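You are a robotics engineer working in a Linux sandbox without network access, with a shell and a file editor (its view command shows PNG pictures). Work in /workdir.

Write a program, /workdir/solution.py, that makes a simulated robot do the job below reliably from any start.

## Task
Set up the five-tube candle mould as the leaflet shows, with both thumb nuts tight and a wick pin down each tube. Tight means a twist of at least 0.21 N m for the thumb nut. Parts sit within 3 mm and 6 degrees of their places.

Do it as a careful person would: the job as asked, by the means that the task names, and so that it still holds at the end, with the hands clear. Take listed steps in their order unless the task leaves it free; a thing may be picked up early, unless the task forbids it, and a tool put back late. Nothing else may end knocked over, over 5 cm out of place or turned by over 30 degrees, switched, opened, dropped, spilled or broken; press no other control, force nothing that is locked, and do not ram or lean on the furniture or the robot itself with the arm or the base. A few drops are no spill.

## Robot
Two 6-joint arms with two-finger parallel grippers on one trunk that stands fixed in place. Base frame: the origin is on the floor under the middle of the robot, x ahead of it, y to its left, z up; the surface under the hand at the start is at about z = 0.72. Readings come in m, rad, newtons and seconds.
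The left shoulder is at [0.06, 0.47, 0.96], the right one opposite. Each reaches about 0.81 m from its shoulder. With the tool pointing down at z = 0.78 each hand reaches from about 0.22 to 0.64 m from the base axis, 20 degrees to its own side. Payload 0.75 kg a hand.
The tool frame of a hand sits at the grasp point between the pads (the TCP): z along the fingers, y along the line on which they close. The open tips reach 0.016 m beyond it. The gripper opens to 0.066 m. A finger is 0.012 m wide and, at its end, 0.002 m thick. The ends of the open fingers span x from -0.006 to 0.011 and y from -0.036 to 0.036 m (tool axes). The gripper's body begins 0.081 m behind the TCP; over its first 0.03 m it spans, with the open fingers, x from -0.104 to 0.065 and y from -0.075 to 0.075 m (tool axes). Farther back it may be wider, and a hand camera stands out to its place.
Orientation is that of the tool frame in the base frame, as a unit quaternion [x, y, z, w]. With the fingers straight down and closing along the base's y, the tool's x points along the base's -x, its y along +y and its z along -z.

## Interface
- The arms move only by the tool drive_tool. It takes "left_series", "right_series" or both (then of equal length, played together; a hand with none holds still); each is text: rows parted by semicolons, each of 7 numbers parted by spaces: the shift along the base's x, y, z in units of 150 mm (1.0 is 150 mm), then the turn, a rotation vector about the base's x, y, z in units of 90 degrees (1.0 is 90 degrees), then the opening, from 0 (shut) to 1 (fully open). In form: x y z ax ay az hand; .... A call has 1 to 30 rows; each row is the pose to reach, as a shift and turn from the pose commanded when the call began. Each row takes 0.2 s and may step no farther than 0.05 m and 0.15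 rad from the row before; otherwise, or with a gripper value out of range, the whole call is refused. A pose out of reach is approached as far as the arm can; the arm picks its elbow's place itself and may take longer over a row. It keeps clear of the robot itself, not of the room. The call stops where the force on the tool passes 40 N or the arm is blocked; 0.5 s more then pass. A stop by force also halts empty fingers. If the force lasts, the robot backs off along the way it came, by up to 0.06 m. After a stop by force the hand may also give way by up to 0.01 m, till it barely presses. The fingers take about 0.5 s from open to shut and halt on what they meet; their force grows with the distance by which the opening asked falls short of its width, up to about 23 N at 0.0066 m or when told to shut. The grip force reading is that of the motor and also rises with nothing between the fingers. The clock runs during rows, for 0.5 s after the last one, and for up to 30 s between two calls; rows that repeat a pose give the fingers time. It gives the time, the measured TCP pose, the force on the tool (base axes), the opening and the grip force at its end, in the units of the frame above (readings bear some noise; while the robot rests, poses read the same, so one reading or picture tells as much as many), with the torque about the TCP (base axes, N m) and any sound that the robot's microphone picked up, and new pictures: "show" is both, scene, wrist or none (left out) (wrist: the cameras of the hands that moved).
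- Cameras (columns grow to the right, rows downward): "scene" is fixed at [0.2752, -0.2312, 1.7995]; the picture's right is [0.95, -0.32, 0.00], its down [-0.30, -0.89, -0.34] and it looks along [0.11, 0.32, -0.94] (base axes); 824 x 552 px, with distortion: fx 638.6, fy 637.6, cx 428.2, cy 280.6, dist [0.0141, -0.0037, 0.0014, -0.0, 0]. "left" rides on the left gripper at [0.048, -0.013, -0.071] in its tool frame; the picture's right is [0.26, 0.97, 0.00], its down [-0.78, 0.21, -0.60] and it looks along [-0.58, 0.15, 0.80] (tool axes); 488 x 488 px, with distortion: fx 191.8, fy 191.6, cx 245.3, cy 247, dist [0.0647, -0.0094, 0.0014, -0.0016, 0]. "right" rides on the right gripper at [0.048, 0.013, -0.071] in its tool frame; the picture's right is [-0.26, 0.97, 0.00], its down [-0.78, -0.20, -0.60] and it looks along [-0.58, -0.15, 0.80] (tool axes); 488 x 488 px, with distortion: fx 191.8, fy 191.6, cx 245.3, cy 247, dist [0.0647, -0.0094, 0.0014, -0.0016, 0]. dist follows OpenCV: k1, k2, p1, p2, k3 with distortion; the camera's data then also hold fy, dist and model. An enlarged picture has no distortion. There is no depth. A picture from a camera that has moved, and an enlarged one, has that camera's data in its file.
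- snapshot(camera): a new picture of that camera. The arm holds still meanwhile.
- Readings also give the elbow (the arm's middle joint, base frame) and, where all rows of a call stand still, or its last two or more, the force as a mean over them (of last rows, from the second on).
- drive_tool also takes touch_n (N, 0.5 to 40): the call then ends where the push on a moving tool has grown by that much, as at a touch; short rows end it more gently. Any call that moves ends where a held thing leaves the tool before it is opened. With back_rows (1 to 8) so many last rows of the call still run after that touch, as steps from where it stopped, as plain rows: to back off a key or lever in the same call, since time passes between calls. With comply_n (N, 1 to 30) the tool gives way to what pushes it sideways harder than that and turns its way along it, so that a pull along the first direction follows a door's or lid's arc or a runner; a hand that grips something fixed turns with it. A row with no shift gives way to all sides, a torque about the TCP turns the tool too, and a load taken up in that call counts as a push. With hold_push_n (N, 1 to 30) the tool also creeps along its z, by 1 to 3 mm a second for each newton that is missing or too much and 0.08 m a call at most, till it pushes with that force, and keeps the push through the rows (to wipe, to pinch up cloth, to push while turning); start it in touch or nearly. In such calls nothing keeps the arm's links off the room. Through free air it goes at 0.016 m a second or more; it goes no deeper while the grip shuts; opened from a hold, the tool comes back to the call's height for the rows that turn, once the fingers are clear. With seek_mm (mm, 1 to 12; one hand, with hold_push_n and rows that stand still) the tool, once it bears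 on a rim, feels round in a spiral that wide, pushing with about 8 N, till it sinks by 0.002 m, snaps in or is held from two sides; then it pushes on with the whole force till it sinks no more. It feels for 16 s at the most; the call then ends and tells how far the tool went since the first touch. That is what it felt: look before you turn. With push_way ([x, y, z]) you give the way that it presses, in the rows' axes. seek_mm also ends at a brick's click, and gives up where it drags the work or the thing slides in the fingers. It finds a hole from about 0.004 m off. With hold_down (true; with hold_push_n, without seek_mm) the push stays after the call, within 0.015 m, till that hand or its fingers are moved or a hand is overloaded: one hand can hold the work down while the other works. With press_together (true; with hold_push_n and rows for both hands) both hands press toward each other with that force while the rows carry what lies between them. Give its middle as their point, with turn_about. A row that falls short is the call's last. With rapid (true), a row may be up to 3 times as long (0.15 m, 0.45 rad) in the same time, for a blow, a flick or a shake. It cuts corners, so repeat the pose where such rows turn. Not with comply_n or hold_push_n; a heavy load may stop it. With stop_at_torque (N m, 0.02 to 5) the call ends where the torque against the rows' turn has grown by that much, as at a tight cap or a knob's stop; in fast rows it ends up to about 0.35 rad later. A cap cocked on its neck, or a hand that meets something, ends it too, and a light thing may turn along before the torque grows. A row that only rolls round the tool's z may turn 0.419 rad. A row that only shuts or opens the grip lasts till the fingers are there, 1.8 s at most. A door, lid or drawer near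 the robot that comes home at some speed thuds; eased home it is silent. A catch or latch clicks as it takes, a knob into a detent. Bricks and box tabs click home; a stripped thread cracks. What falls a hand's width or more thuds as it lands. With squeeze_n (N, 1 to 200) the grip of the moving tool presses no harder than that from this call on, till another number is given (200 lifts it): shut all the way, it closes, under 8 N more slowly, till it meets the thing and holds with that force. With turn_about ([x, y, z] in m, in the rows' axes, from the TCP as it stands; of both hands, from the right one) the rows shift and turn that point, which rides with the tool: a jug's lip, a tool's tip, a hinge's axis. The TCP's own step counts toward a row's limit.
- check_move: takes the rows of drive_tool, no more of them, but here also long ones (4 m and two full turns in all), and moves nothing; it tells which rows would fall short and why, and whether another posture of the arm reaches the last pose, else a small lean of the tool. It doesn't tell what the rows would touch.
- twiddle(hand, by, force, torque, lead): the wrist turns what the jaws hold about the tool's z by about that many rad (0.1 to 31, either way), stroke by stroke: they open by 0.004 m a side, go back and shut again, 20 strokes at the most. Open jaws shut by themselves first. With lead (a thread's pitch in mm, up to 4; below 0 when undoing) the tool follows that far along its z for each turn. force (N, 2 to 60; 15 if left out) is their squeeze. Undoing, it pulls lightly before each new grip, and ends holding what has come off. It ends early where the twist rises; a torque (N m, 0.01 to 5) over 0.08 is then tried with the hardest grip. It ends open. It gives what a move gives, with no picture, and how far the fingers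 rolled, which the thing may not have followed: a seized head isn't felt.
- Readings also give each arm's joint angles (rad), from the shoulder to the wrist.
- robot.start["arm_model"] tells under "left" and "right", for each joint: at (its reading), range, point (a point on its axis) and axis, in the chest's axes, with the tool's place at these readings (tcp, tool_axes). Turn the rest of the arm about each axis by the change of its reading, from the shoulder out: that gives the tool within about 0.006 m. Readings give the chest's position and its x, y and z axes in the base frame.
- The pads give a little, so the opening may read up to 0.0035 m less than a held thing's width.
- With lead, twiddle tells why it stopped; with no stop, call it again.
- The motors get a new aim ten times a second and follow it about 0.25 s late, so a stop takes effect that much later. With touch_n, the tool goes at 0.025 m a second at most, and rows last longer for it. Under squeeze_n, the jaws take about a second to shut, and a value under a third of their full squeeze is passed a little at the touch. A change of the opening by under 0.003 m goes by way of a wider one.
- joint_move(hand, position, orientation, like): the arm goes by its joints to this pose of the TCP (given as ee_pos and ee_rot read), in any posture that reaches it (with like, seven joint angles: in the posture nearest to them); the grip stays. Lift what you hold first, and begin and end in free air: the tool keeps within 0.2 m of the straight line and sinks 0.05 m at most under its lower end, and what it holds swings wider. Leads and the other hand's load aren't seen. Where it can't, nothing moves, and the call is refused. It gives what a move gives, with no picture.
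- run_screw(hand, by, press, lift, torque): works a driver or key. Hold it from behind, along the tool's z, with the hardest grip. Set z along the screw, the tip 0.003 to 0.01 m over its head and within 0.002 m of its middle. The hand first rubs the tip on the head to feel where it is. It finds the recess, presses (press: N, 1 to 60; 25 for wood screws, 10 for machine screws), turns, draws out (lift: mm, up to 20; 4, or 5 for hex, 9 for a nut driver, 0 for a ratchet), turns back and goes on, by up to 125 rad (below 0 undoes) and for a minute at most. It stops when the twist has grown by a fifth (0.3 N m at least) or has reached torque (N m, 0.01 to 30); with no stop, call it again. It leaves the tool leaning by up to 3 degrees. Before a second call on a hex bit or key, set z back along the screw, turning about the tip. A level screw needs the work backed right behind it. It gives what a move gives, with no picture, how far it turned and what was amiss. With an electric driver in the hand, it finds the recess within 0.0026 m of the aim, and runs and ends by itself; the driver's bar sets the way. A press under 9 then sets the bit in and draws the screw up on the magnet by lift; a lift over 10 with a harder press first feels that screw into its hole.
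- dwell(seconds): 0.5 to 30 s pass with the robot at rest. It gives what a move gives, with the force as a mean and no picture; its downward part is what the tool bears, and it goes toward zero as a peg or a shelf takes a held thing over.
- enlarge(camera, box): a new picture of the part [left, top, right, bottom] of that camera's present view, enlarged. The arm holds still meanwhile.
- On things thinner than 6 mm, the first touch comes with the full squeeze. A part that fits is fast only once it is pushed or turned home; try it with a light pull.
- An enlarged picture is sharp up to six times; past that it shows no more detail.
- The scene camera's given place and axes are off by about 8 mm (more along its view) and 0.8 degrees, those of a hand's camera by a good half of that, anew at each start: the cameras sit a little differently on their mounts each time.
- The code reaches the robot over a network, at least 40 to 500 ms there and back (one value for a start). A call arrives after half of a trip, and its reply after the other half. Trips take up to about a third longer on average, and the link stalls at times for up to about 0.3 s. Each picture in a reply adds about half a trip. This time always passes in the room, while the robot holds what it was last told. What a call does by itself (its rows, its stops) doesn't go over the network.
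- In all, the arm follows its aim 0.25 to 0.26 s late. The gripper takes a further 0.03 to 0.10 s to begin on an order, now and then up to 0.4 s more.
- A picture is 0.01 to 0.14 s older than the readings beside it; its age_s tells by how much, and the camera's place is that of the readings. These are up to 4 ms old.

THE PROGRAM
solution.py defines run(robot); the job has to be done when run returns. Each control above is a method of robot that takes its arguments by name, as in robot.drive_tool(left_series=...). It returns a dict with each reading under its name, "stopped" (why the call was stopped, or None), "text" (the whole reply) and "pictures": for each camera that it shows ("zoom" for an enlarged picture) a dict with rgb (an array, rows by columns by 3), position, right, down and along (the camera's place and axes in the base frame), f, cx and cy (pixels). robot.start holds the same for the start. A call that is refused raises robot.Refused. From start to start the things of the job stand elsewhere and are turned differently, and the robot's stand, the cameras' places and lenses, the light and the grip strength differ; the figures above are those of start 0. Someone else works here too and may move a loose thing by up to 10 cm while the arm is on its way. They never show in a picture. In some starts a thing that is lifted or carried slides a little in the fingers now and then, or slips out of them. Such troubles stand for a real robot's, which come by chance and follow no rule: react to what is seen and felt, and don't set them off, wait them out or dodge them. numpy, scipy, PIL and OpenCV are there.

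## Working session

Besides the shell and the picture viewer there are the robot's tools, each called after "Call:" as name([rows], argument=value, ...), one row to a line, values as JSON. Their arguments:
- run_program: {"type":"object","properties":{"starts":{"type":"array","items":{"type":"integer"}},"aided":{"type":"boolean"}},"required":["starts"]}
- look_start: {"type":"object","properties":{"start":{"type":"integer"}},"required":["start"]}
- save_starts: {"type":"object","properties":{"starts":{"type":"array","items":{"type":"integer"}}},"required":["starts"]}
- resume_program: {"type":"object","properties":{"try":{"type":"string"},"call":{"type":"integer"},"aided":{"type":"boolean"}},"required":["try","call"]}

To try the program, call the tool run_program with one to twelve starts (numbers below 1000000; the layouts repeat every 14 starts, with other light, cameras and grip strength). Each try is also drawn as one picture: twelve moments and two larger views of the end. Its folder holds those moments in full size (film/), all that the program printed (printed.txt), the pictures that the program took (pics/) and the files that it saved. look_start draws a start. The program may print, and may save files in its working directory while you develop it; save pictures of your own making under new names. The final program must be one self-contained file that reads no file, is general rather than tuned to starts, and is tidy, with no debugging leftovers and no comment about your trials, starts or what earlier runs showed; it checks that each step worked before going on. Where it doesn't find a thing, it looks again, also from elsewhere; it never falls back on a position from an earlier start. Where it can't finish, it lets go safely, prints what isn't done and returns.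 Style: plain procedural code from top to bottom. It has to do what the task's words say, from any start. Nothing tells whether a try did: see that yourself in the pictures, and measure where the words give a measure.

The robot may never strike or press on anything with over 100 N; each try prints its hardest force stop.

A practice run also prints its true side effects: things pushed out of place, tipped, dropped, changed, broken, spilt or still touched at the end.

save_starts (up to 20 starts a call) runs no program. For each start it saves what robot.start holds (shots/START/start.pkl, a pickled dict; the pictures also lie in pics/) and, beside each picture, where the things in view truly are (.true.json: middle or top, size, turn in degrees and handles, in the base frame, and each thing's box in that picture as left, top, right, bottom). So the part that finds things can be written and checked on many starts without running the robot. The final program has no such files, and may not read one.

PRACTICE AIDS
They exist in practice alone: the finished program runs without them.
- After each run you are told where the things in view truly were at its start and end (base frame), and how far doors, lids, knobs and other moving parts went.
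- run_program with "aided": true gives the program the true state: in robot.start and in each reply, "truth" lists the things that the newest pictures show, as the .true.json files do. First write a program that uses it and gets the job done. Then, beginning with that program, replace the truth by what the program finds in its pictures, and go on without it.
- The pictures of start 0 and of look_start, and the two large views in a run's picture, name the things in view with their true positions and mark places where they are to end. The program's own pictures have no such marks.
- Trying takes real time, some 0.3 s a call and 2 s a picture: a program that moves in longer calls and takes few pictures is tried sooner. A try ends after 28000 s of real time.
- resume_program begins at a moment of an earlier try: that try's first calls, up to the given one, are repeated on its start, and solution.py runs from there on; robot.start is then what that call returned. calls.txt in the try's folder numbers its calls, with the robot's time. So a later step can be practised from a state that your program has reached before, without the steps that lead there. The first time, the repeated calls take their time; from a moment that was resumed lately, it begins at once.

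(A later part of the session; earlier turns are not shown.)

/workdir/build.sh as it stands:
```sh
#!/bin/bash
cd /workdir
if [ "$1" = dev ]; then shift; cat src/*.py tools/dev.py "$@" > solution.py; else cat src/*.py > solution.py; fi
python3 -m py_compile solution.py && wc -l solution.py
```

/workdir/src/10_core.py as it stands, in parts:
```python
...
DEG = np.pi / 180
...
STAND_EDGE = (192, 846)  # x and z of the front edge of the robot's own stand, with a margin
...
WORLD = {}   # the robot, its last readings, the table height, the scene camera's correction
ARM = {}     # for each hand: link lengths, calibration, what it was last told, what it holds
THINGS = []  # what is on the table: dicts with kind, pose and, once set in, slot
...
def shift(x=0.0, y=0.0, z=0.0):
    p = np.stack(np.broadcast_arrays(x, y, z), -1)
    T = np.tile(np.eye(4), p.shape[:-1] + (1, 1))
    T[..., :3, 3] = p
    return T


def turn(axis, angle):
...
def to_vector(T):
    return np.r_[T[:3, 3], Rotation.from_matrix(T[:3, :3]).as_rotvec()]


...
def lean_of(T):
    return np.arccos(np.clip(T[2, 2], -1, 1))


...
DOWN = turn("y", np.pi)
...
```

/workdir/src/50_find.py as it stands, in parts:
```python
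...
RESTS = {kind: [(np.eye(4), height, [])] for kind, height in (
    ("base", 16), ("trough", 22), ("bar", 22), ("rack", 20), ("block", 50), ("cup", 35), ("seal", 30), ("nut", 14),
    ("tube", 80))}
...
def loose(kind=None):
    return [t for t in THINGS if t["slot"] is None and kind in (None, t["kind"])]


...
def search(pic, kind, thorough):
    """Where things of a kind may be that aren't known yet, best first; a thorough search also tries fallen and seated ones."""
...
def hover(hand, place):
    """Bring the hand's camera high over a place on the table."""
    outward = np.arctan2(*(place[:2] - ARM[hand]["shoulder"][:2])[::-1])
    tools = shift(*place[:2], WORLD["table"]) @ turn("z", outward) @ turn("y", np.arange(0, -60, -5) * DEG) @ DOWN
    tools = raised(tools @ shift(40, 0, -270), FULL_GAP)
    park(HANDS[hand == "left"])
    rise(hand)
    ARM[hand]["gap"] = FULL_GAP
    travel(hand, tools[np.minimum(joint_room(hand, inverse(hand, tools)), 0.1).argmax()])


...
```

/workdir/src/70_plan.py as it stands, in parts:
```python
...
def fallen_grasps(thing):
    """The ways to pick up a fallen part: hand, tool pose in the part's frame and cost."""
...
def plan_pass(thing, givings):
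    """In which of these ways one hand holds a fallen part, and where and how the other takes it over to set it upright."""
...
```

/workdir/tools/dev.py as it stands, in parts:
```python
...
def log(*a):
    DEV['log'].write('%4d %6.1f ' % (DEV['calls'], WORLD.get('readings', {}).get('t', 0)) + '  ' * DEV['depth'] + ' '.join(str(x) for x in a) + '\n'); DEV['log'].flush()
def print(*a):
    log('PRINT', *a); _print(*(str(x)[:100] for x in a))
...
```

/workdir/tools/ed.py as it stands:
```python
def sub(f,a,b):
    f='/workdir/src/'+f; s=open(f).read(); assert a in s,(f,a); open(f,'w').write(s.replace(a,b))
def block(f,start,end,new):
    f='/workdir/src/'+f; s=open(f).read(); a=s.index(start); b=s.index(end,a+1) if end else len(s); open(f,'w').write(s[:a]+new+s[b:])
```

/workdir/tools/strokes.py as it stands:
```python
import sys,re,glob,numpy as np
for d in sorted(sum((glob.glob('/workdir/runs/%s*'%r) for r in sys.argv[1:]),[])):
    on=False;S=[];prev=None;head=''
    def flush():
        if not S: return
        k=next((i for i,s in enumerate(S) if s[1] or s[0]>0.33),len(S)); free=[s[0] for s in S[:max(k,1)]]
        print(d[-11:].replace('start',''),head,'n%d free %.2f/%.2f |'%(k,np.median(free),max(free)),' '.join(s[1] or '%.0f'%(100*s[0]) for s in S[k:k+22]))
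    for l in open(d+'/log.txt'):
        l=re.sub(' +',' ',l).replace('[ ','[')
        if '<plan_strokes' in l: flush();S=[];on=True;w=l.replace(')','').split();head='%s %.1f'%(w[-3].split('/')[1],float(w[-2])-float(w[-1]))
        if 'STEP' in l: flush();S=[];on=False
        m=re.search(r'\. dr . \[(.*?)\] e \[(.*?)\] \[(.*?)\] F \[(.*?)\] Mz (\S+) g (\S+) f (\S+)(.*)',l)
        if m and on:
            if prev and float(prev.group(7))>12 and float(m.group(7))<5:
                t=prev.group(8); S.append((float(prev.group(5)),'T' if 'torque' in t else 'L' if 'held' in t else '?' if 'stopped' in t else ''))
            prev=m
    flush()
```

View /tmp/m.jpg

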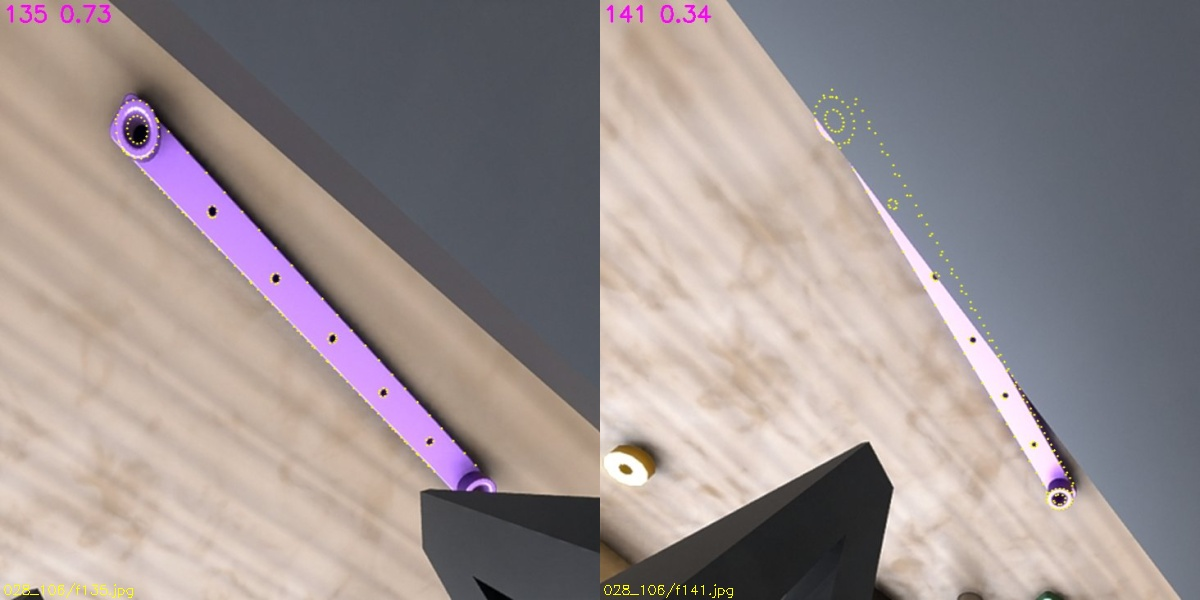

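```bash
cd /workdir; cat > /tmp/e.py <<'E'
exec(open('/workdir/tools/ed.py').read())
sub('50_find.py','''    """Bring the hand's camera high over a place on the table."""
''','''    """Bring the hand's camera high over a place on the table, but not over the robot's stand, which would hide it."""
    place = np.array([max(place[0], STAND_EDGE[0] + 35), place[1]])
''')
sub('50_find.py','''np.arctan2(*(place[:2] - ARM[hand]["shoulder"][:2])[::-1])
    tools = shift(*place[:2], WORLD''','''np.arctan2(*(place - ARM[hand]["shoulder"][:2])[::-1])
    tools = shift(*place, WORLD''')
E
python3 /tmp/e.py
cat > /tmp/t.py <<'E'
exec(open('/workdir/tools/off.py').read())
import re
d='/workdir/runs/023_start64'; kind='bar'
for step in ('tube','bar'):
  n=int(re.search(r'^ *(\d+) .*STEP '+step,open(d+'/log.txt').read(),re.M).group(1)); st=pickle.load(open(d+'/state%04d.pkl'%n,'rb'))
  ARM.update(st['ARM']); THINGS[:]=st['THINGS']; WORLD.update(st['WORLD']); WORLD['setbacks']=1
  fs=[x for x in sorted(glob.glob(d+'/o*.pkl')) if int(x[-8:-4])<=n]
  WORLD['overview']=pickle.load(open(fs[-1],'rb'))[0]
  th=loose(kind)[0]
  for rest in (2,1):
   for x,yaw in ((216,98),(216,82),(230,98),(205,90)):
    th['rest']=rest; th['pose']=shift(x,-219,WORLD['table'])@turn('z',yaw*DEG)@RESTS[kind][rest][0]
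    t0=time.time(); g=fallen_grasps(th); w=plan_pass(th,g)
    print(step,rest,x,yaw,len(g),w['cost'],(w['giver'],to_vector(th['pose']@w['given'])[:3],lean_of(th['pose']@w['given']@DOWN)/DEG) if w['cost']<np.inf else '', '%.0fs'%(time.time()-t0))
E
python3 /tmp/t.py
```

```text
tube 2 216 98 115 9.360745901572264 ('right', array([ 238.88, -333.  ,  745.71]), np.float64(31.999999999999975)) 1s
tube 2 216 82 123 9.241545685279348 ('right', array([ 238.88, -105.  ,  745.71]), np.float64(31.999999999999975)) 1s
tube 2 230 98 212 11.686939039665802 ('right', array([ 217.13, -101.71,  748.41]), np.float64(40.00000000000002)) 1s
tube 2 205 90 47 12.398792421434138 ('right', array([210.42, -99.  , 747.74]), np.float64(48.000000000000014)) 1s
tube 1 216 98 60 18.69657523130295 ('right', array([ 227.03, -257.71,  746.37]), np.float64(35.39323851270134)) 7s
tube 1 216 82 60 17.799331467981318 ('right', array([ 229.75, -154.65,  745.2 ]), np.float64(35.39323851270134)) 7s
tube 1 230 98 206 12.297530408401068 ('right', array([ 242.71, -279.14,  745.64]), np.float64(33.429398311872454)) 4s
tube 1 205 90 0 inf  1s
bar 2 216 98 115 9.2688831826959 ('right', array([ 239.97, -340.77,  745.71]), np.float64(31.999999999999975)) 1s
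bar 2 216 82 154 9.390778354962714 ('right', array([239.97, -97.23, 745.71]), np.float64(31.999999999999975)) 1s
bar 2 230 98 222 10.029883061858248 ('right', array([217.39, -99.59, 748.41]), np.float64(40.00000000000002)) 1s
bar 2 205 90 51 12.367807433696468 ('right', array([210.42, -99.  , 747.74]), np.float64(48.000000000000014)) 1s
bar 1 216 98 60 18.482371321745404 ('right', array([ 232.8 , -300.45,  744.79]), np.float64(32.0)) 10s
bar 1 216 82 60 18.781818549461118 ('right', array([ 229.97, -159.03,  746.72]), np.float64(39.21939609711253)) 8s
bar 1 230 98 206 12.865933698883769 ('right', array([ 242.67, -283.5 ,  744.  ]), np.float64(28.57925274989494)) 5s
bar 1 205 90 0 inf  1s
```

```bash
cd /workdir; ./build.sh dev; cp -r src v/src_034; df -h . | tail -1
```

```text
2304 solution.py
/dev/vda        252G   11G   71G  13% /
```

Call:
run_program(starts=[106,110,111,112,113,114,115,116,117,118,119,123], aided=true)

```text
start 106: the program ran to its end; ended at 1947 s after 1183 calls; force stops 0; side effects: none; picture: runs/034_start106/film.png
truly, at the start (base frame, m): mould base middle [0.451, 0.001, 0.794], turned -87.0 degrees; tip seal middle [0.584, 0.373, 0.735], turned -39.0 degrees; mould tube middle [0.282, 0.3, 0.76], turned -22.0 degrees; wick pin middle [0.586, -0.22, 0.785], turned -99.0 degrees; tip seal middle [0.406, 0.3, 0.735], turned 180.0 degrees; mould tube middle [0.737, 0.284, 0.76], turned 24.0 degrees; wick pin middle [0.578, -0.27, 0.785], turned -99.0 degrees; tip seal middle [0.32, 0.238, 0.735], turned 17.0 degrees; mould tube middle [0.364, -0.039, 0.76], turned 37.0 degrees; wick pin middle [0.571, -0.319, 0.785], turned -99.0 degrees; tip seal middle [0.254, 0.042, 0.735], turned -154.0 degrees;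 mould tube middle [0.45, 0.205, 0.76], turned 146.0 degrees; wick pin middle [0.632, -0.253, 0.785], turned -99.0 degrees; tip seal middle [0.442, 0.401, 0.735], turned -91.0 degrees; mould tube middle [0.505, 0.196, 0.76], turned 168.0 degrees; wick pin middle [0.624, -0.302, 0.785], turned -99.0 degrees
truly, at the end (base frame, m): mould base middle [0.452, 0.0, 0.794], turned -87.0 degrees; tip seal middle [0.45, 0.04, 0.745], turned -75.0 degrees; mould tube middle [0.448, 0.079, 0.788], turned 111.0 degrees; wick pin middle [0.453, -0.04, 0.81], turned -80.0 degrees; tip seal middle [0.452, 0.0, 0.745], turned -157.0 degrees; mould tube middle [0.449, 0.039, 0.788], turned 77.0 degrees; wick pin middle [0.449, 0.04, 0.81], turned -57.0 degrees; tip seal middle [0.453, -0.04, 0.745], turned 122.0 degrees; mould tube middle [0.456, -0.08, 0.788], turned 69.0 degrees; wick pin middle [0.455, -0.08, 0.81], turned -69.0 degrees; tip seal middle [0.456, -0.08, 0.745], turned 8.0 degrees; mould tube middle [0.452, -0.001, 0.788], turned 118.0 degrees; wick pin middle [0.447, 0.08, 0.81], turned -31.0 degrees; tip seal middle [0.448, 0.079, 0.745], turned 112.0 degrees; mould tube middle [0.453, -0.041, 0.788], turned 141.0 degrees; wick pin middle [0.452, 0.0, 0.81], turned -58.0 degrees
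The mould is set up.
real 2242 cpu 186 sim 1947

start 110: the program ran to its end; ended at 2061 s after 1362 calls; force stops 0; side effects: none; picture: runs/034_start110/film.png
truly, at the start (base frame, m): mould base middle [0.46, 0.059, 0.794], turned -91.0 degrees; tip seal middle [0.439, 0.496, 0.735], turned 3.0 degrees; mould tube middle [0.27, 0.109, 0.76], turned -166.0 degrees; wick pin middle [0.517, -0.19, 0.785], turned -66.0 degrees; tip seal middle [0.338, 0.138, 0.735], turned -5.0 degrees; mould tube middle [0.441, 0.344, 0.76], turned -107.0 degrees; wick pin middle [0.538, -0.235, 0.785], turned -66.0 degrees; tip seal middle [0.345, 0.213, 0.735], turned -52.0 degrees; mould tube middle [0.296, -0.011, 0.76], turned -3.0 degrees; wick pin middle [0.558, -0.281, 0.785], turned -66.0 degrees; tip seal middle [0.544, 0.5, 0.735], turned 165.0 degrees; mould tube middle [0.357, 0.374, 0.76], turned 97.0 degrees; wick pin middle [0.573, -0.192, 0.785], turned -66.0 degrees; tip seal middle [0.439, 0.416, 0.735], turned -99.0 degrees; mould tube middle [0.289, 0.057, 0.76], turned -62.0 degrees; wick pin middle [0.593, -0.238, 0.785], turned -66.0 degrees
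truly, at the end (base frame, m): mould base middle [0.46, 0.054, 0.794], turned -92.0 degrees; tip seal middle [0.462, 0.094, 0.745], turned -38.0 degrees; mould tube middle [0.461, 0.054, 0.788], turned 179.0 degrees; wick pin middle [0.464, 0.134, 0.81], turned 29.0 degrees; tip seal middle [0.457, -0.026, 0.745], turned 142.0 degrees; mould tube middle [0.463, 0.094, 0.788], turned -123.0 degrees; wick pin middle [0.458, -0.026, 0.81], turned -27.0 degrees; tip seal middle [0.459, 0.014, 0.745], turned -83.0 degrees; mould tube middle [0.457, -0.026, 0.788], turned 13.0 degrees; wick pin middle [0.459, 0.014, 0.81], turned -11.0 degrees; tip seal middle [0.464, 0.134, 0.745], turned 53.0 degrees; mould tube middle [0.464, 0.133, 0.788], turned 43.0 degrees; wick pin middle [0.462, 0.093, 0.81], turned 29.0 degrees; tip seal middle [0.461, 0.054, 0.745], turned -133.0 degrees; mould tube middle [0.459, 0.014, 0.788], turned -86.0 degrees; wick pin middle [0.461, 0.054, 0.81], turned -52.0 degrees
Setback: the nut does not go in
The mould is set up.
real 2443 cpu 187 sim 2061

start 111: the program ran to its end; ended at 2549 s after 1365 calls; force stops 0; side effects: none; picture: runs/034_start111/film.png
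truly, at the start (base frame, m): mould base middle [0.44, 0.106, 0.794], turned -97.0 degrees; tip seal middle [0.661, 0.43, 0.735], turned -25.0 degrees; mould tube middle [0.268, 0.359, 0.76], turned -126.0 degrees; wick pin middle [0.531, -0.133, 0.785], turned -72.0 degrees; tip seal middle [0.352, 0.26, 0.735], turned 103.0 degrees; mould tube middle [0.297, 0.265, 0.76], turned 147.0 degrees; wick pin middle [0.547, -0.181, 0.785], turned -72.0 degrees; tip seal middle [0.291, 0.072, 0.735], turned 123.0 degrees; mould tube middle [0.482, 0.413, 0.76], turned 100.0 degrees; wick pin middle [0.562, -0.229, 0.785], turned -72.0 degrees; tip seal middle [0.239, 0.31, 0.735], turned 78.0 degrees; mould tube middle [0.434, 0.353, 0.76], turned 175.0 degrees; wick pin middle [0.587, -0.142, 0.785], turned -72.0 degrees; tip seal middle [0.455, 0.523, 0.735], turned 161.0 degrees; mould tube middle [0.74, 0.46, 0.76], turned -75.0 degrees; wick pin middle [0.602, -0.19, 0.785], turned -72.0 degrees
truly, at the end (base frame, m): mould base middle [0.442, 0.107, 0.794], turned -97.0 degrees; tip seal middle [0.447, 0.146, 0.745], turned 16.0 degrees; mould tube middle [0.442, 0.107, 0.788], turned -21.0 degrees; wick pin middle [0.452, 0.186, 0.81], turned -60.0 degrees; tip seal middle [0.437, 0.067, 0.745], turned 61.0 degrees; mould tube middle [0.432, 0.027, 0.788], turned -82.0 degrees; wick pin middle [0.437, 0.067, 0.81], turned -37.0 degrees; tip seal middle [0.432, 0.028, 0.745], turned -44.0 degrees; mould tube middle [0.447, 0.146, 0.788], turned 71.0 degrees; wick pin middle [0.432, 0.028, 0.81], turned -33.0 degrees; tip seal middle [0.442, 0.107, 0.745], turned 1.0 degrees; mould tube middle [0.437, 0.067, 0.788], turned 148.0 degrees; wick pin middle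 [0.447, 0.146, 0.81], turned -40.0 degrees; tip seal middle [0.452, 0.186, 0.745], turned 56.0 degrees; mould tube middle [0.452, 0.186, 0.788], turned -171.0 degrees; wick pin middle [0.442, 0.107, 0.81], turned -72.0 degrees
Setback: the bar has left the fingers
The mould is set up.
real 2743 cpu 218 sim 2548

start 112: the program ran to its end; ended at 2985 s after 1583 calls; force stops 0; side effects: none; picture: runs/034_start112/film.png
truly, at the start (base frame, m): mould base middle [0.51, 0.097, 0.794], turned -89.0 degrees; tip seal middle [0.51, 0.387, 0.735], turned 94.0 degrees; mould tube middle [0.714, 0.343, 0.76], turned -38.0 degrees; wick pin middle [0.524, -0.13, 0.785], turned -73.0 degrees; tip seal middle [0.25, 0.338, 0.735], turned 48.0 degrees; mould tube middle [0.699, 0.148, 0.76], turned 11.0 degrees; wick pin middle [0.539, -0.178, 0.785], turned -73.0 degrees; tip seal middle [0.521, 0.505, 0.735], turned -43.0 degrees; mould tube middle [0.383, 0.104, 0.76], turned 86.0 degrees; wick pin middle [0.554, -0.226, 0.785], turned -73.0 degrees; tip seal middle [0.696, 0.512, 0.735], turned 121.0 degrees; mould tube middle [0.421, 0.162, 0.76], turned -114.0 degrees; wick pin middle [0.579, -0.139, 0.785], turned -73.0 degrees; tip seal middle [0.315, 0.288, 0.735], turned -57.0 degrees; mould tube middle [0.392, 0.255, 0.76], turned 150.0 degrees; wick pin middle [0.594, -0.187, 0.785], turned -73.0 degrees
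truly, at the end (base frame, m): mould base middle [0.517, 0.096, 0.794], turned -89.0 degrees; tip seal middle [0.518, 0.096, 0.745], turned 66.0 degrees; mould tube middle [0.516, 0.177, 0.788], turned -117.0 degrees; wick pin middle [0.516, 0.176, 0.81], turned -2.0 degrees; tip seal middle [0.518, 0.057, 0.745], turned -162.0 degrees; mould tube middle [0.519, 0.057, 0.788], turned -139.0 degrees; wick pin middle [0.518, 0.097, 0.81], turned 18.0 degrees; tip seal middle [0.516, 0.136, 0.745], turned -82.0 degrees; mould tube middle [0.519, 0.017, 0.788], turned 67.0 degrees; wick pin middle [0.519, 0.017, 0.81], turned -14.0 degrees; tip seal middle [0.515, 0.177, 0.745], turned -179.0 degrees; mould tube middle [0.518, 0.096, 0.788], turned -144.0 degrees; wick pin middle [0.517, 0.137, 0.81], turned -1.0 degrees; tip seal middle [0.519, 0.016, 0.745], turned 152.0 degrees; mould tube middle [0.517, 0.136, 0.788], turned 140.0 degrees; wick pin middle [0.518, 0.057, 0.81], turned -12.0 degrees
The mould is set up.
real 3063 cpu 187 sim 2985

start 113: the program ran to its end; ended at 1825 s after 1172 calls; force stops 0; side effects: none; picture: runs/034_start113/film.png
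truly, at the start (base frame, m): mould base middle [0.341, 0.014, 0.794], turned -98.0 degrees; tip seal middle [0.43, 0.258, 0.735], turned -178.0 degrees; mould tube middle [0.392, 0.485, 0.76], turned -25.0 degrees; wick pin middle [0.442, -0.114, 0.785], turned -79.0 degrees; tip seal middle [0.464, 0.339, 0.735], turned 92.0 degrees; mould tube middle [0.467, 0.075, 0.76], turned -100.0 degrees; wick pin middle [0.452, -0.164, 0.785], turned -79.0 degrees; tip seal middle [0.666, 0.382, 0.735], turned -15.0 degrees; mould tube middle [0.285, 0.288, 0.76], turned 0.0 degrees; wick pin middle [0.461, -0.213, 0.785], turned -79.0 degrees; tip seal middle [0.246, 0.15, 0.735], turned 163.0 degrees; mould tube middle [0.498, 0.475, 0.76], turned 56.0 degrees; wick pin middle [0.496, -0.13, 0.785], turned -79.0 degrees; tip seal middle [0.459, 0.198, 0.735], turned -1.0 degrees; mould tube middle [0.366, 0.374, 0.76], turned 149.0 degrees; wick pin middle [0.505, -0.179, 0.785], turned -79.0 degrees
truly, at the end (base frame, m): mould base middle [0.34, 0.009, 0.794], turned -99.0 degrees; tip seal middle [0.341, 0.009, 0.745], turned 149.0 degrees; mould tube middle [0.352, 0.087, 0.788], turned -111.0 degrees; wick pin middle [0.347, 0.048, 0.81], turned -79.0 degrees; tip seal middle [0.346, 0.048, 0.745], turned 59.0 degrees; mould tube middle [0.329, -0.071, 0.788], turned -139.0 degrees; wick pin middle [0.335, -0.031, 0.81], turned -80.0 degrees; tip seal middle [0.352, 0.088, 0.745], turned 37.0 degrees; mould tube middle [0.335, -0.031, 0.788], turned -110.0 degrees; wick pin middle [0.353, 0.088, 0.81], turned -57.0 degrees; tip seal middle [0.329, -0.07, 0.745], turned -66.0 degrees; mould tube middle [0.346, 0.048, 0.788], turned -21.0 degrees; wick pin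 middle [0.329, -0.07, 0.81], turned -59.0 degrees; tip seal middle [0.334, -0.031, 0.745], turned -31.0 degrees; mould tube middle [0.341, 0.008, 0.788], turned 108.0 degrees; wick pin middle [0.341, 0.009, 0.81], turned -76.0 degrees
The mould is set up.
real 2155 cpu 147 sim 1825

start 114: the program ran to its end; ended at 2050 s after 1274 calls; force stops 0; side effects: none; picture: runs/034_start114/film.png
truly, at the start (base frame, m): mould base middle [0.278, 0.247, 0.794], turned -65.0 degrees; tip seal middle [0.295, 0.446, 0.735], turned 103.0 degrees; mould tube middle [0.239, 0.44, 0.76], turned 149.0 degrees; wick pin middle [0.548, -0.108, 0.785], turned -103.0 degrees; tip seal middle [0.457, 0.431, 0.735], turned -123.0 degrees; mould tube middle [0.421, 0.177, 0.76], turned 15.0 degrees; wick pin middle [0.537, -0.157, 0.785], turned -103.0 degrees; tip seal middle [0.367, 0.006, 0.735], turned -11.0 degrees; mould tube middle [0.721, 0.376, 0.76], turned 177.0 degrees; wick pin middle [0.526, -0.206, 0.785], turned -103.0 degrees; tip seal middle [0.626, 0.15, 0.735], turned -8.0 degrees; mould tube middle [0.425, 0.367, 0.76], turned 27.0 degrees; wick pin middle [0.591, -0.144, 0.785], turned -103.0 degrees; tip seal middle [0.488, 0.525, 0.735], turned -126.0 degrees; mould tube middle [0.41, 0.307, 0.76], turned 13.0 degrees; wick pin middle [0.58, -0.193, 0.785], turned -103.0 degrees
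truly, at the end (base frame, m): mould base middle [0.278, 0.245, 0.794], turned -65.0 degrees; tip seal middle [0.261, 0.281, 0.745], turned 64.0 degrees; mould tube middle [0.244, 0.317, 0.788], turned 114.0 degrees; wick pin middle [0.244, 0.317, 0.81], turned 151.0 degrees; tip seal middle [0.278, 0.245, 0.745], turned -158.0 degrees; mould tube middle [0.312, 0.172, 0.788], turned -4.0 degrees; wick pin middle [0.278, 0.244, 0.81], turned -99.0 degrees; tip seal middle [0.312, 0.172, 0.745], turned -67.0 degrees; mould tube middle [0.261, 0.281, 0.788], turned -69.0 degrees; wick pin middle [0.312, 0.173, 0.81], turned -139.0 degrees; tip seal middle [0.295, 0.208, 0.745], turned -123.0 degrees; mould tube middle [0.278, 0.244, 0.788], turned 0.0 degrees; wick pin middle [0.261, 0.28, 0.81], turned -48.0 degrees; tip seal middle [0.244, 0.317, 0.745], turned 179.0 degrees; mould tube middle [0.295, 0.209, 0.788], turned 9.0 degrees; wick pin middle [0.295, 0.208, 0.81], turned -124.0 degrees
Setback: the pin does not sit in its place
The mould is set up.
real 2528 cpu 151 sim 2049

start 115: the program ran to its end; ended at 1830 s after 1168 calls; force stops 0; side effects: none; picture: runs/034_start115/film.png
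truly, at the start (base frame, m): mould base middle [0.438, -0.042, 0.794], turned -92.0 degrees; tip seal middle [0.472, 0.287, 0.735], turned -177.0 degrees; mould tube middle [0.297, 0.032, 0.76], turned -34.0 degrees; wick pin middle [0.496, -0.253, 0.785], turned -59.0 degrees; tip seal middle [0.24, 0.032, 0.735], turned -28.0 degrees; mould tube middle [0.449, 0.211, 0.76], turned 138.0 degrees; wick pin middle [0.522, -0.296, 0.785], turned -59.0 degrees; tip seal middle [0.259, 0.117, 0.735], turned 75.0 degrees; mould tube middle [0.685, 0.277, 0.76], turned -177.0 degrees; wick pin middle [0.547, -0.339, 0.785], turned -59.0 degrees; tip seal middle [0.653, 0.36, 0.735], turned 20.0 degrees; mould tube middle [0.538, 0.216, 0.764], turned -37.0 degrees; wick pin middle [0.552, -0.249, 0.785], turned -59.0 degrees; tip seal middle [0.395, 0.331, 0.735], turned 113.0 degrees; mould tube middle [0.465, 0.358, 0.76], turned 135.0 degrees; wick pin middle [0.578, -0.292, 0.785], turned -59.0 degrees
truly, at the end (base frame, m): mould base middle [0.442, -0.043, 0.794], turned -93.0 degrees; tip seal middle [0.441, -0.043, 0.745], turned 109.0 degrees; mould tube middle [0.438, -0.123, 0.788], turned -17.0 degrees; wick pin middle [0.442, -0.043, 0.81], turned -93.0 degrees; tip seal middle [0.438, -0.123, 0.745], turned 0.0 degrees; mould tube middle [0.44, -0.083, 0.788], turned -173.0 degrees; wick pin middle [0.444, -0.003, 0.81], turned -34.0 degrees; tip seal middle [0.44, -0.083, 0.745], turned 177.0 degrees; mould tube middle [0.444, -0.003, 0.788], turned 131.0 degrees; wick pin middle [0.44, -0.082, 0.81], turned -32.0 degrees; tip seal middle [0.446, 0.037, 0.745], turned 27.0 degrees; mould tube middle [0.441, -0.043, 0.788], turned -62.0 degrees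; wick pin middle [0.438, -0.123, 0.81], turned -112.0 degrees; tip seal middle [0.444, -0.003, 0.745], turned 41.0 degrees; wick pin middle [0.445, 0.037, 0.81], turned -22.0 degrees; pouring trough middle [0.442, -0.043, 0.834], turned -93.0 degrees
The mould is set up.
real 2129 cpu 157 sim 1830

start 116: the program ran to its end; ended at 3189 s after 1571 calls; force stops 0; side effects: none; picture: runs/034_start116/film.png
truly, at the start (base frame, m): mould base middle [0.343, 0.101, 0.794], turned 120.0 degrees; tip seal middle [0.679, 0.368, 0.735], turned 83.0 degrees; mould tube middle [0.375, 0.284, 0.76], turned -39.0 degrees; wick pin middle [0.468, -0.195, 0.785], turned -75.0 degrees; tip seal middle [0.43, 0.451, 0.735], turned 73.0 degrees; mould tube middle [0.482, 0.241, 0.76], turned -53.0 degrees; wick pin middle [0.481, -0.243, 0.785], turned -75.0 degrees; tip seal middle [0.362, 0.356, 0.735], turned -170.0 degrees; mould tube middle [0.534, 0.426, 0.76], turned -101.0 degrees; wick pin middle [0.495, -0.291, 0.785], turned -75.0 degrees; tip seal middle [0.285, 0.384, 0.735], turned 118.0 degrees; mould tube middle [0.447, 0.321, 0.76], turned 92.0 degrees; wick pin middle [0.523, -0.206, 0.785], turned -75.0 degrees; tip seal middle [0.415, 0.392, 0.735], turned 56.0 degrees; mould tube middle [0.473, 0.389, 0.76], turned -159.0 degrees; wick pin middle [0.536, -0.254, 0.785], turned -75.0 degrees
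truly, at the end (base frame, m): mould base middle [0.371, 0.104, 0.794], turned 120.0 degrees; tip seal middle [0.391, 0.069, 0.745], turned 37.0 degrees; mould tube middle [0.391, 0.069, 0.788], turned -61.0 degrees; wick pin middle [0.371, 0.104, 0.81], turned -40.0 degrees; tip seal middle [0.332, 0.174, 0.745], turned -7.0 degrees; mould tube middle [0.41, 0.035, 0.788], turned -73.0 degrees; wick pin middle [0.41, 0.035, 0.81], turned -62.0 degrees; tip seal middle [0.41, 0.034, 0.745], turned -55.0 degrees; mould tube middle [0.332, 0.174, 0.788], turned -153.0 degrees; wick pin middle [0.39, 0.069, 0.81], turned -83.0 degrees; tip seal middle [0.371, 0.104, 0.745], turned 91.0 degrees; mould tube middle [0.371, 0.104, 0.788], turned 59.0 degrees; wick pin middle [0.331, 0.173, 0.81], turned -121.0 degrees; tip seal middle [0.351, 0.139, 0.745], turned 25.0 degrees; mould tube middle [0.351, 0.139, 0.788], turned 161.0 degrees; wick pin middle [0.351, 0.139, 0.81], turned -57.0 degrees
Setback: the right hand can't set the bar down there
Setback: the bar is not where it was
Setback: the mould is not where it was
Setback: the mould is not where it was
The mould is set up.
real 3533 cpu 336 sim 3188

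start 117: the program ran to its end; ended at 2532 s after 1376 calls; force stops 0; side effects: none; picture: runs/034_start117/film.png
truly, at the start (base frame, m): mould base middle [0.335, -0.095, 0.794], turned -69.0 degrees; tip seal middle [0.43, 0.35, 0.735], turned -95.0 degrees; mould tube middle [0.494, 0.143, 0.76], turned 75.0 degrees; wick pin middle [0.512, -0.127, 0.785], turned -90.0 degrees; tip seal middle [0.409, 0.114, 0.735], turned -33.0 degrees; mould tube middle [0.453, 0.207, 0.76], turned 156.0 degrees; wick pin middle [0.512, -0.177, 0.785], turned -90.0 degrees; tip seal middle [0.614, 0.48, 0.735], turned 118.0 degrees; mould tube middle [0.474, 0.027, 0.76], turned -13.0 degrees; wick pin middle [0.512, -0.227, 0.785], turned -90.0 degrees; tip seal middle [0.477, 0.082, 0.735], turned 144.0 degrees; mould tube middle [0.398, 0.521, 0.76], turned 117.0 degrees; wick pin middle [0.562, -0.152, 0.785], turned -90.0 degrees; tip seal middle [0.461, 0.468, 0.735], turned -132.0 degrees; mould tube middle [0.523, 0.293, 0.76], turned 158.0 degrees; wick pin middle [0.562, -0.202, 0.785], turned -90.0 degrees
truly, at the end (base frame, m): mould base middle [0.335, -0.094, 0.794], turned -69.0 degrees; tip seal middle [0.334, -0.094, 0.745], turned -103.0 degrees; mould tube middle [0.348, -0.131, 0.788], turned 66.0 degrees; wick pin middle [0.335, -0.094, 0.81], turned -68.0 degrees; tip seal middle [0.348, -0.131, 0.745], turned -9.0 degrees; mould tube middle [0.335, -0.094, 0.788], turned 138.0 degrees; wick pin middle [0.321, -0.056, 0.81], turned -61.0 degrees; tip seal middle [0.363, -0.169, 0.745], turned -130.0 degrees; mould tube middle [0.363, -0.169, 0.788], turned 37.0 degrees; wick pin middle [0.307, -0.019, 0.81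], turned -72.0 degrees; tip seal middle [0.307, -0.019, 0.745], turned 179.0 degrees; mould tube middle [0.307, -0.019, 0.788], turned 43.0 degrees; wick pin middle [0.364, -0.169, 0.81], turned -101.0 degrees; tip seal middle [0.321, -0.057, 0.745], turned 5.0 degrees; mould tube middle [0.321, -0.057, 0.788], turned 109.0 degrees; wick pin middle [0.35, -0.132, 0.81], turned -102.0 degrees
Setback: the mould is not where it was
Setback: the mould is not where it was
The mould is set up.
real 2676 cpu 210 sim 2532

start 118: the program ran to its end; ended at 2023 s after 1271 calls; force stops 0; side effects: none; picture: runs/034_start118/film.png
truly, at the start (base frame, m): mould base middle [0.454, 0.072, 0.794], turned -92.0 degrees; tip seal middle [0.328, 0.093, 0.735], turned -3.0 degrees; mould tube middle [0.432, 0.475, 0.76], turned 10.0 degrees; wick pin middle [0.577, -0.145, 0.785], turned -110.0 degrees; tip seal middle [0.461, 0.322, 0.735], turned 121.0 degrees; mould tube middle [0.46, 0.388, 0.76], turned -73.0 degrees; wick pin middle [0.56, -0.192, 0.785], turned -110.0 degrees; tip seal middle [0.297, 0.186, 0.735], turned 107.0 degrees; mould tube middle [0.369, -0.029, 0.76], turned -162.0 degrees; wick pin middle [0.543, -0.239, 0.785], turned -110.0 degrees; tip seal middle [0.343, 0.34, 0.735], turned 22.0 degrees; mould tube middle [0.655, 0.282, 0.76], turned 90.0 degrees; wick pin middle [0.616, -0.186, 0.785], turned -110.0 degrees; tip seal middle [0.396, 0.268, 0.735], turned 55.0 degrees; mould tube middle [0.322, 0.237, 0.76], turned -127.0 degrees; wick pin middle [0.599, -0.233, 0.785], turned -110.0 degrees
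truly, at the end (base frame, m): mould base middle [0.455, 0.072, 0.794], turned -93.0 degrees; tip seal middle [0.452, -0.007, 0.745], turned -169.0 degrees; mould tube middle [0.46, 0.152, 0.788], turned -60.0 degrees; wick pin middle [0.46, 0.153, 0.81], turned -82.0 degrees; tip seal middle [0.458, 0.112, 0.745], turned 128.0 degrees; mould tube middle [0.458, 0.112, 0.788], turned -105.0 degrees; wick pin middle [0.456, 0.073, 0.81], turned -113.0 degrees; tip seal middle [0.454, 0.032, 0.745], turned 16.0 degrees; mould tube middle [0.453, -0.008, 0.788], turned -124.0 degrees; wick pin middle [0.453, -0.007, 0.81], turned -70.0 degrees; tip seal middle [0.459, 0.152, 0.745], turned -51.0 degrees; mould tube middle [0.456, 0.073, 0.788], turned 24.0 degrees; wick pin middle [0.458, 0.113, 0.81], turned -134.0 degrees; tip seal middle [0.456, 0.072, 0.745], turned 123.0 degrees; mould tube middle [0.454, 0.033, 0.788], turned -138.0 degrees; wick pin middle [0.455, 0.033, 0.81], turned -79.0 degrees
Setback: the mould is not where it was
The mould is set up.
real 2401 cpu 172 sim 2023

start 119: the program ran to its end; ended at 2118 s after 1175 calls; force stops 0; side effects: none; picture: runs/034_start119/film.png
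truly, at the start (base frame, m): mould base middle [0.333, -0.079, 0.794], turned -60.0 degrees; tip seal middle [0.307, 0.254, 0.735], turned 48.0 degrees; mould tube middle [0.606, 0.334, 0.76], turned -163.0 degrees; wick pin middle [0.499, -0.219, 0.785], turned -97.0 degrees; tip seal middle [0.265, 0.336, 0.735], turned -6.0 degrees; mould tube middle [0.423, 0.113, 0.76], turned -15.0 degrees; wick pin middle [0.493, -0.268, 0.785], turned -97.0 degrees; tip seal middle [0.341, 0.109, 0.735], turned 95.0 degrees; mould tube middle [0.554, 0.386, 0.76], turned 88.0 degrees; wick pin middle [0.486, -0.318, 0.785], turned -97.0 degrees; tip seal middle [0.467, 0.294, 0.735], turned -28.0 degrees; mould tube middle [0.455, 0.188, 0.76], turned -174.0 degrees; wick pin middle [0.545, -0.25, 0.785], turned -97.0 degrees; tip seal middle [0.238, 0.142, 0.735], turned 179.0 degrees; mould tube middle [0.391, 0.23, 0.76], turned -125.0 degrees; wick pin middle [0.539, -0.299, 0.785], turned -97.0 degrees
truly, at the end (base frame, m): mould base middle [0.334, -0.077, 0.794], turned -60.0 degrees; tip seal middle [0.334, -0.077, 0.745], turned 106.0 degrees; mould tube middle [0.314, -0.042, 0.788], turned 145.0 degrees; wick pin middle [0.294, -0.007, 0.81], turned -45.0 degrees; tip seal middle [0.294, -0.008, 0.745], turned -167.0 degrees; mould tube middle [0.375, -0.146, 0.788], turned 45.0 degrees; wick pin middle [0.354, -0.111, 0.81], turned -69.0 degrees; tip seal middle [0.374, -0.146, 0.745], turned 5.0 degrees; mould tube middle [0.293, -0.008, 0.788], turned 38.0 degrees; wick pin middle [0.314, -0.042, 0.81], turned -63.0 degrees; tip seal middle [0.314, -0.043, 0.745], turned -100.0 degrees; mould tube middle [0.354, -0.112, 0.788], turned -173.0 degrees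; wick pin middle [0.374, -0.145, 0.81], turned -145.0 degrees; tip seal middle [0.354, -0.111, 0.745], turned -52.0 degrees; mould tube middle [0.333, -0.077, 0.788], turned -144.0 degrees; wick pin middle [0.334, -0.077, 0.81], turned -119.0 degrees
The mould is set up.
real 2361 cpu 170 sim 2117

start 123: the program ran to its end; ended at 1869 s after 1218 calls; force stops 0; side effects: none; picture: runs/034_start123/film.png
truly, at the start (base frame, m): mould base middle [0.438, -0.04, 0.794], turned -90.0 degrees; tip seal middle [0.543, 0.091, 0.735], turned -77.0 degrees; mould tube middle [0.463, 0.189, 0.76], turned 35.0 degrees; wick pin middle [0.439, -0.287, 0.785], turned -82.0 degrees; tip seal middle [0.62, 0.352, 0.735], turned 9.0 degrees; mould tube middle [0.311, 0.206, 0.76], turned 31.0 degrees; wick pin middle [0.446, -0.337, 0.785], turned -82.0 degrees; tip seal middle [0.373, 0.179, 0.735], turned 158.0 degrees; mould tube middle [0.36, 0.287, 0.76], turned -132.0 degrees; wick pin middle [0.454, -0.386, 0.785], turned -82.0 degrees; tip seal middle [0.629, 0.05, 0.735], turned 102.0 degrees; mould tube middle [0.448, 0.273, 0.76], turned -92.0 degrees; wick pin middle [0.492, -0.305, 0.785], turned -82.0 degrees; tip seal middle [0.68, 0.243, 0.735], turned 16.0 degrees; mould tube middle [0.549, 0.02, 0.76], turned -161.0 degrees; wick pin middle [0.499, -0.354, 0.785], turned -82.0 degrees
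truly, at the end (base frame, m): mould base middle [0.439, -0.04, 0.794], turned -90.0 degrees; tip seal middle [0.44, -0.08, 0.745], turned -68.0 degrees; mould tube middle [0.44, -0.08, 0.788], turned 103.0 degrees; wick pin middle [0.44, -0.119, 0.81], turned -70.0 degrees; tip seal middle [0.439, 0.04, 0.745], turned 102.0 degrees; mould tube middle [0.44, -0.04, 0.788], turned -118.0 degrees; wick pin middle [0.44, -0.039, 0.81], turned -50.0 degrees; tip seal middle [0.44, -0.04, 0.745], turned -13.0 degrees; mould tube middle [0.438, 0.04, 0.788], turned 178.0 degrees; wick pin middle [0.44, 0.001, 0.81], turned -53.0 degrees; tip seal middle [0.44, -0.12, 0.745], turned 77.0 degrees; mould tube middle [0.44, 0.001, 0.788], turned 46.0 degrees; wick pin middle [0.439, 0.041, 0.81], turned -20.0 degrees; tip seal middle [0.439, 0.0, 0.745], turned 23.0 degrees; mould tube middle [0.441, -0.119, 0.788], turned -123.0 degrees; wick pin middle [0.44, -0.079, 0.81], turned -52.0 degrees
Setback: the trough does not go in
The mould is set up.
real 2131 cpu 139 sim 1869
```

```bash
cd /workdir; python3 tools/pins.py 034; python3 tools/strokes.py 034 | cut -c1-220; for r in 110 114 116 117 118 123; do grep -n PRINT runs/034_start$r/log.txt | sed "s/^/$r /"; done
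```

```text
034_start106 f30 r39:24 r30:11 r24:11 r17:11 r9:11
034_start110 f18 r36:11 l22:10 r46:11 [+0.3@12 #1230 end 12.0] r37:11 r31:10 r17:11
034_start111 f33 r23:13 l22:10 r23:10 l21:10 r42:12 r31:11 r23:12
034_start112 f30 r43:22 l33:10 r47:19 l33:11 r44:11 l36:10 r47:10 r38:10
034_start113 f32 r25:13 r21:14 r9:11 r1:11 r8:10
034_start114 f21 r45:9 l15:10 r45:10 l1:10 r43:10 l1:10 r46:64 l1:10 r40:11
034_start115 f33 r31:11 r25:11 r16:11 r7:11 r5:11
034_start116 f20 r44:19 r38:14 r37:11 r30:13 r28:11
034_start117 f22 r2:10 r6:11 r14:10 r16:11 r20:10
034_start118 f28 r29:10 l24:10 r47:11 r39:11 r31:10 r24:11
034_start119 f26 r1:10 r1:10 r2:11 r2:10 r1:11
034_start123 f30 r31:11 r21:22 r15:10 r7:11 r1:11
34_106 0 4.9 n7 free 0.13/0.17 | T T T
34_106 0 4.9 n9 free 0.14/0.20 | T T T
34_110 0 4.9 n7 free 0.14/0.16 | 39 T 27 T T
34_110 0 4.9 n8 free 0.15/0.18 | T T T
34_111 0 4.9 n9 free 0.13/0.15 | T T T
34_111 16 2.4 n17 free 0.18/0.20 | T 44 7 46
34_112 0 4.9 n11 free 0.09/0.13 | T T T
34_112 32 1.6 n24 free 0.15/0.18 | 42 T T T
34_113 0 4.9 n7 free 0.11/0.19 | 36 T T T
34_113 0 4.9 n7 free 0.14/0.19 | 52 T T
34_114 0 4.9 n7 free 0.12/0.18 | 54 T T
34_114 0 4.9 n7 free 0.14/0.20 | 39 T 32 T T
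34_115 0 4.9 n7 free 0.13/0.16 | T T T
34_115 4 4.9 n9 free 0.12/0.15 | T T T
34_116 16 2.4 n17 free 0.12/0.21 | L 33 35 28 34 32 29 L 36 35 L
34_116 16 2.4 n0 free -0.08/-0.08 | L
34_116 20 2.3 n0 free -0.04/-0.04 | L T 9 T
34_116 0 4.9 n8 free 0.16/0.28 | T T T
34_117 0 4.9 n7 free 0.10/0.13 | 34 T T T
34_117 0 4.9 n9 free 0.14/0.17 | T T T
34_118 0 4.9 n9 free 0.12/0.15 | T T T
34_118 0 4.9 n7 free 0.14/0.16 | 41 T T T
34_119 0 4.9 n9 free 0.15/0.17 | T T 41 T
34_119 0 4.9 n9 free 0.15/0.18 | T T T
34_123 0 4.9 n7 free 0.11/0.15 | 45 T T
34_123 0 4.9 n9 free 0.15/0.17 | T T T
110 1329: 896 1351.9 PRINT Setback: the nut does not go in
110 2018:1361 2061.2 PRINT The mould is set up.
114 1816:1181 1919.6 PRINT Setback: the pin does not sit in its place
114 1963:1273 2049.4 PRINT The mould is set up.
116 941: 562 1141.1 PRINT Setback: the right hand can't set the bar down there
116 979: 588 1196.6 PRINT Setback: the bar is not where it was
116 1605:1051 2155.4 PRINT Setback: the mould is not where it was
116 1646:1077 2215.9 PRINT Setback: the mould is not where it was
116 2352:1570 3187.8 PRINT The mould is set up.
117 868: 544 1028.5 PRINT Setback: the mould is not where it was
117 972: 607 1143.3 PRINT Setback: the mould is not where it was
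117 2105:1375 2531.5 PRINT The mould is set up.
118 734: 470  751.1 PRINT Setback: the mould is not where it was
118 1931:1270 2023.1 PRINT The mould is set up.
123 831: 514  754.1 PRINT Setback: the trough does not go in
123 1859:1217 1868.7 PRINT The mould is set up.
```

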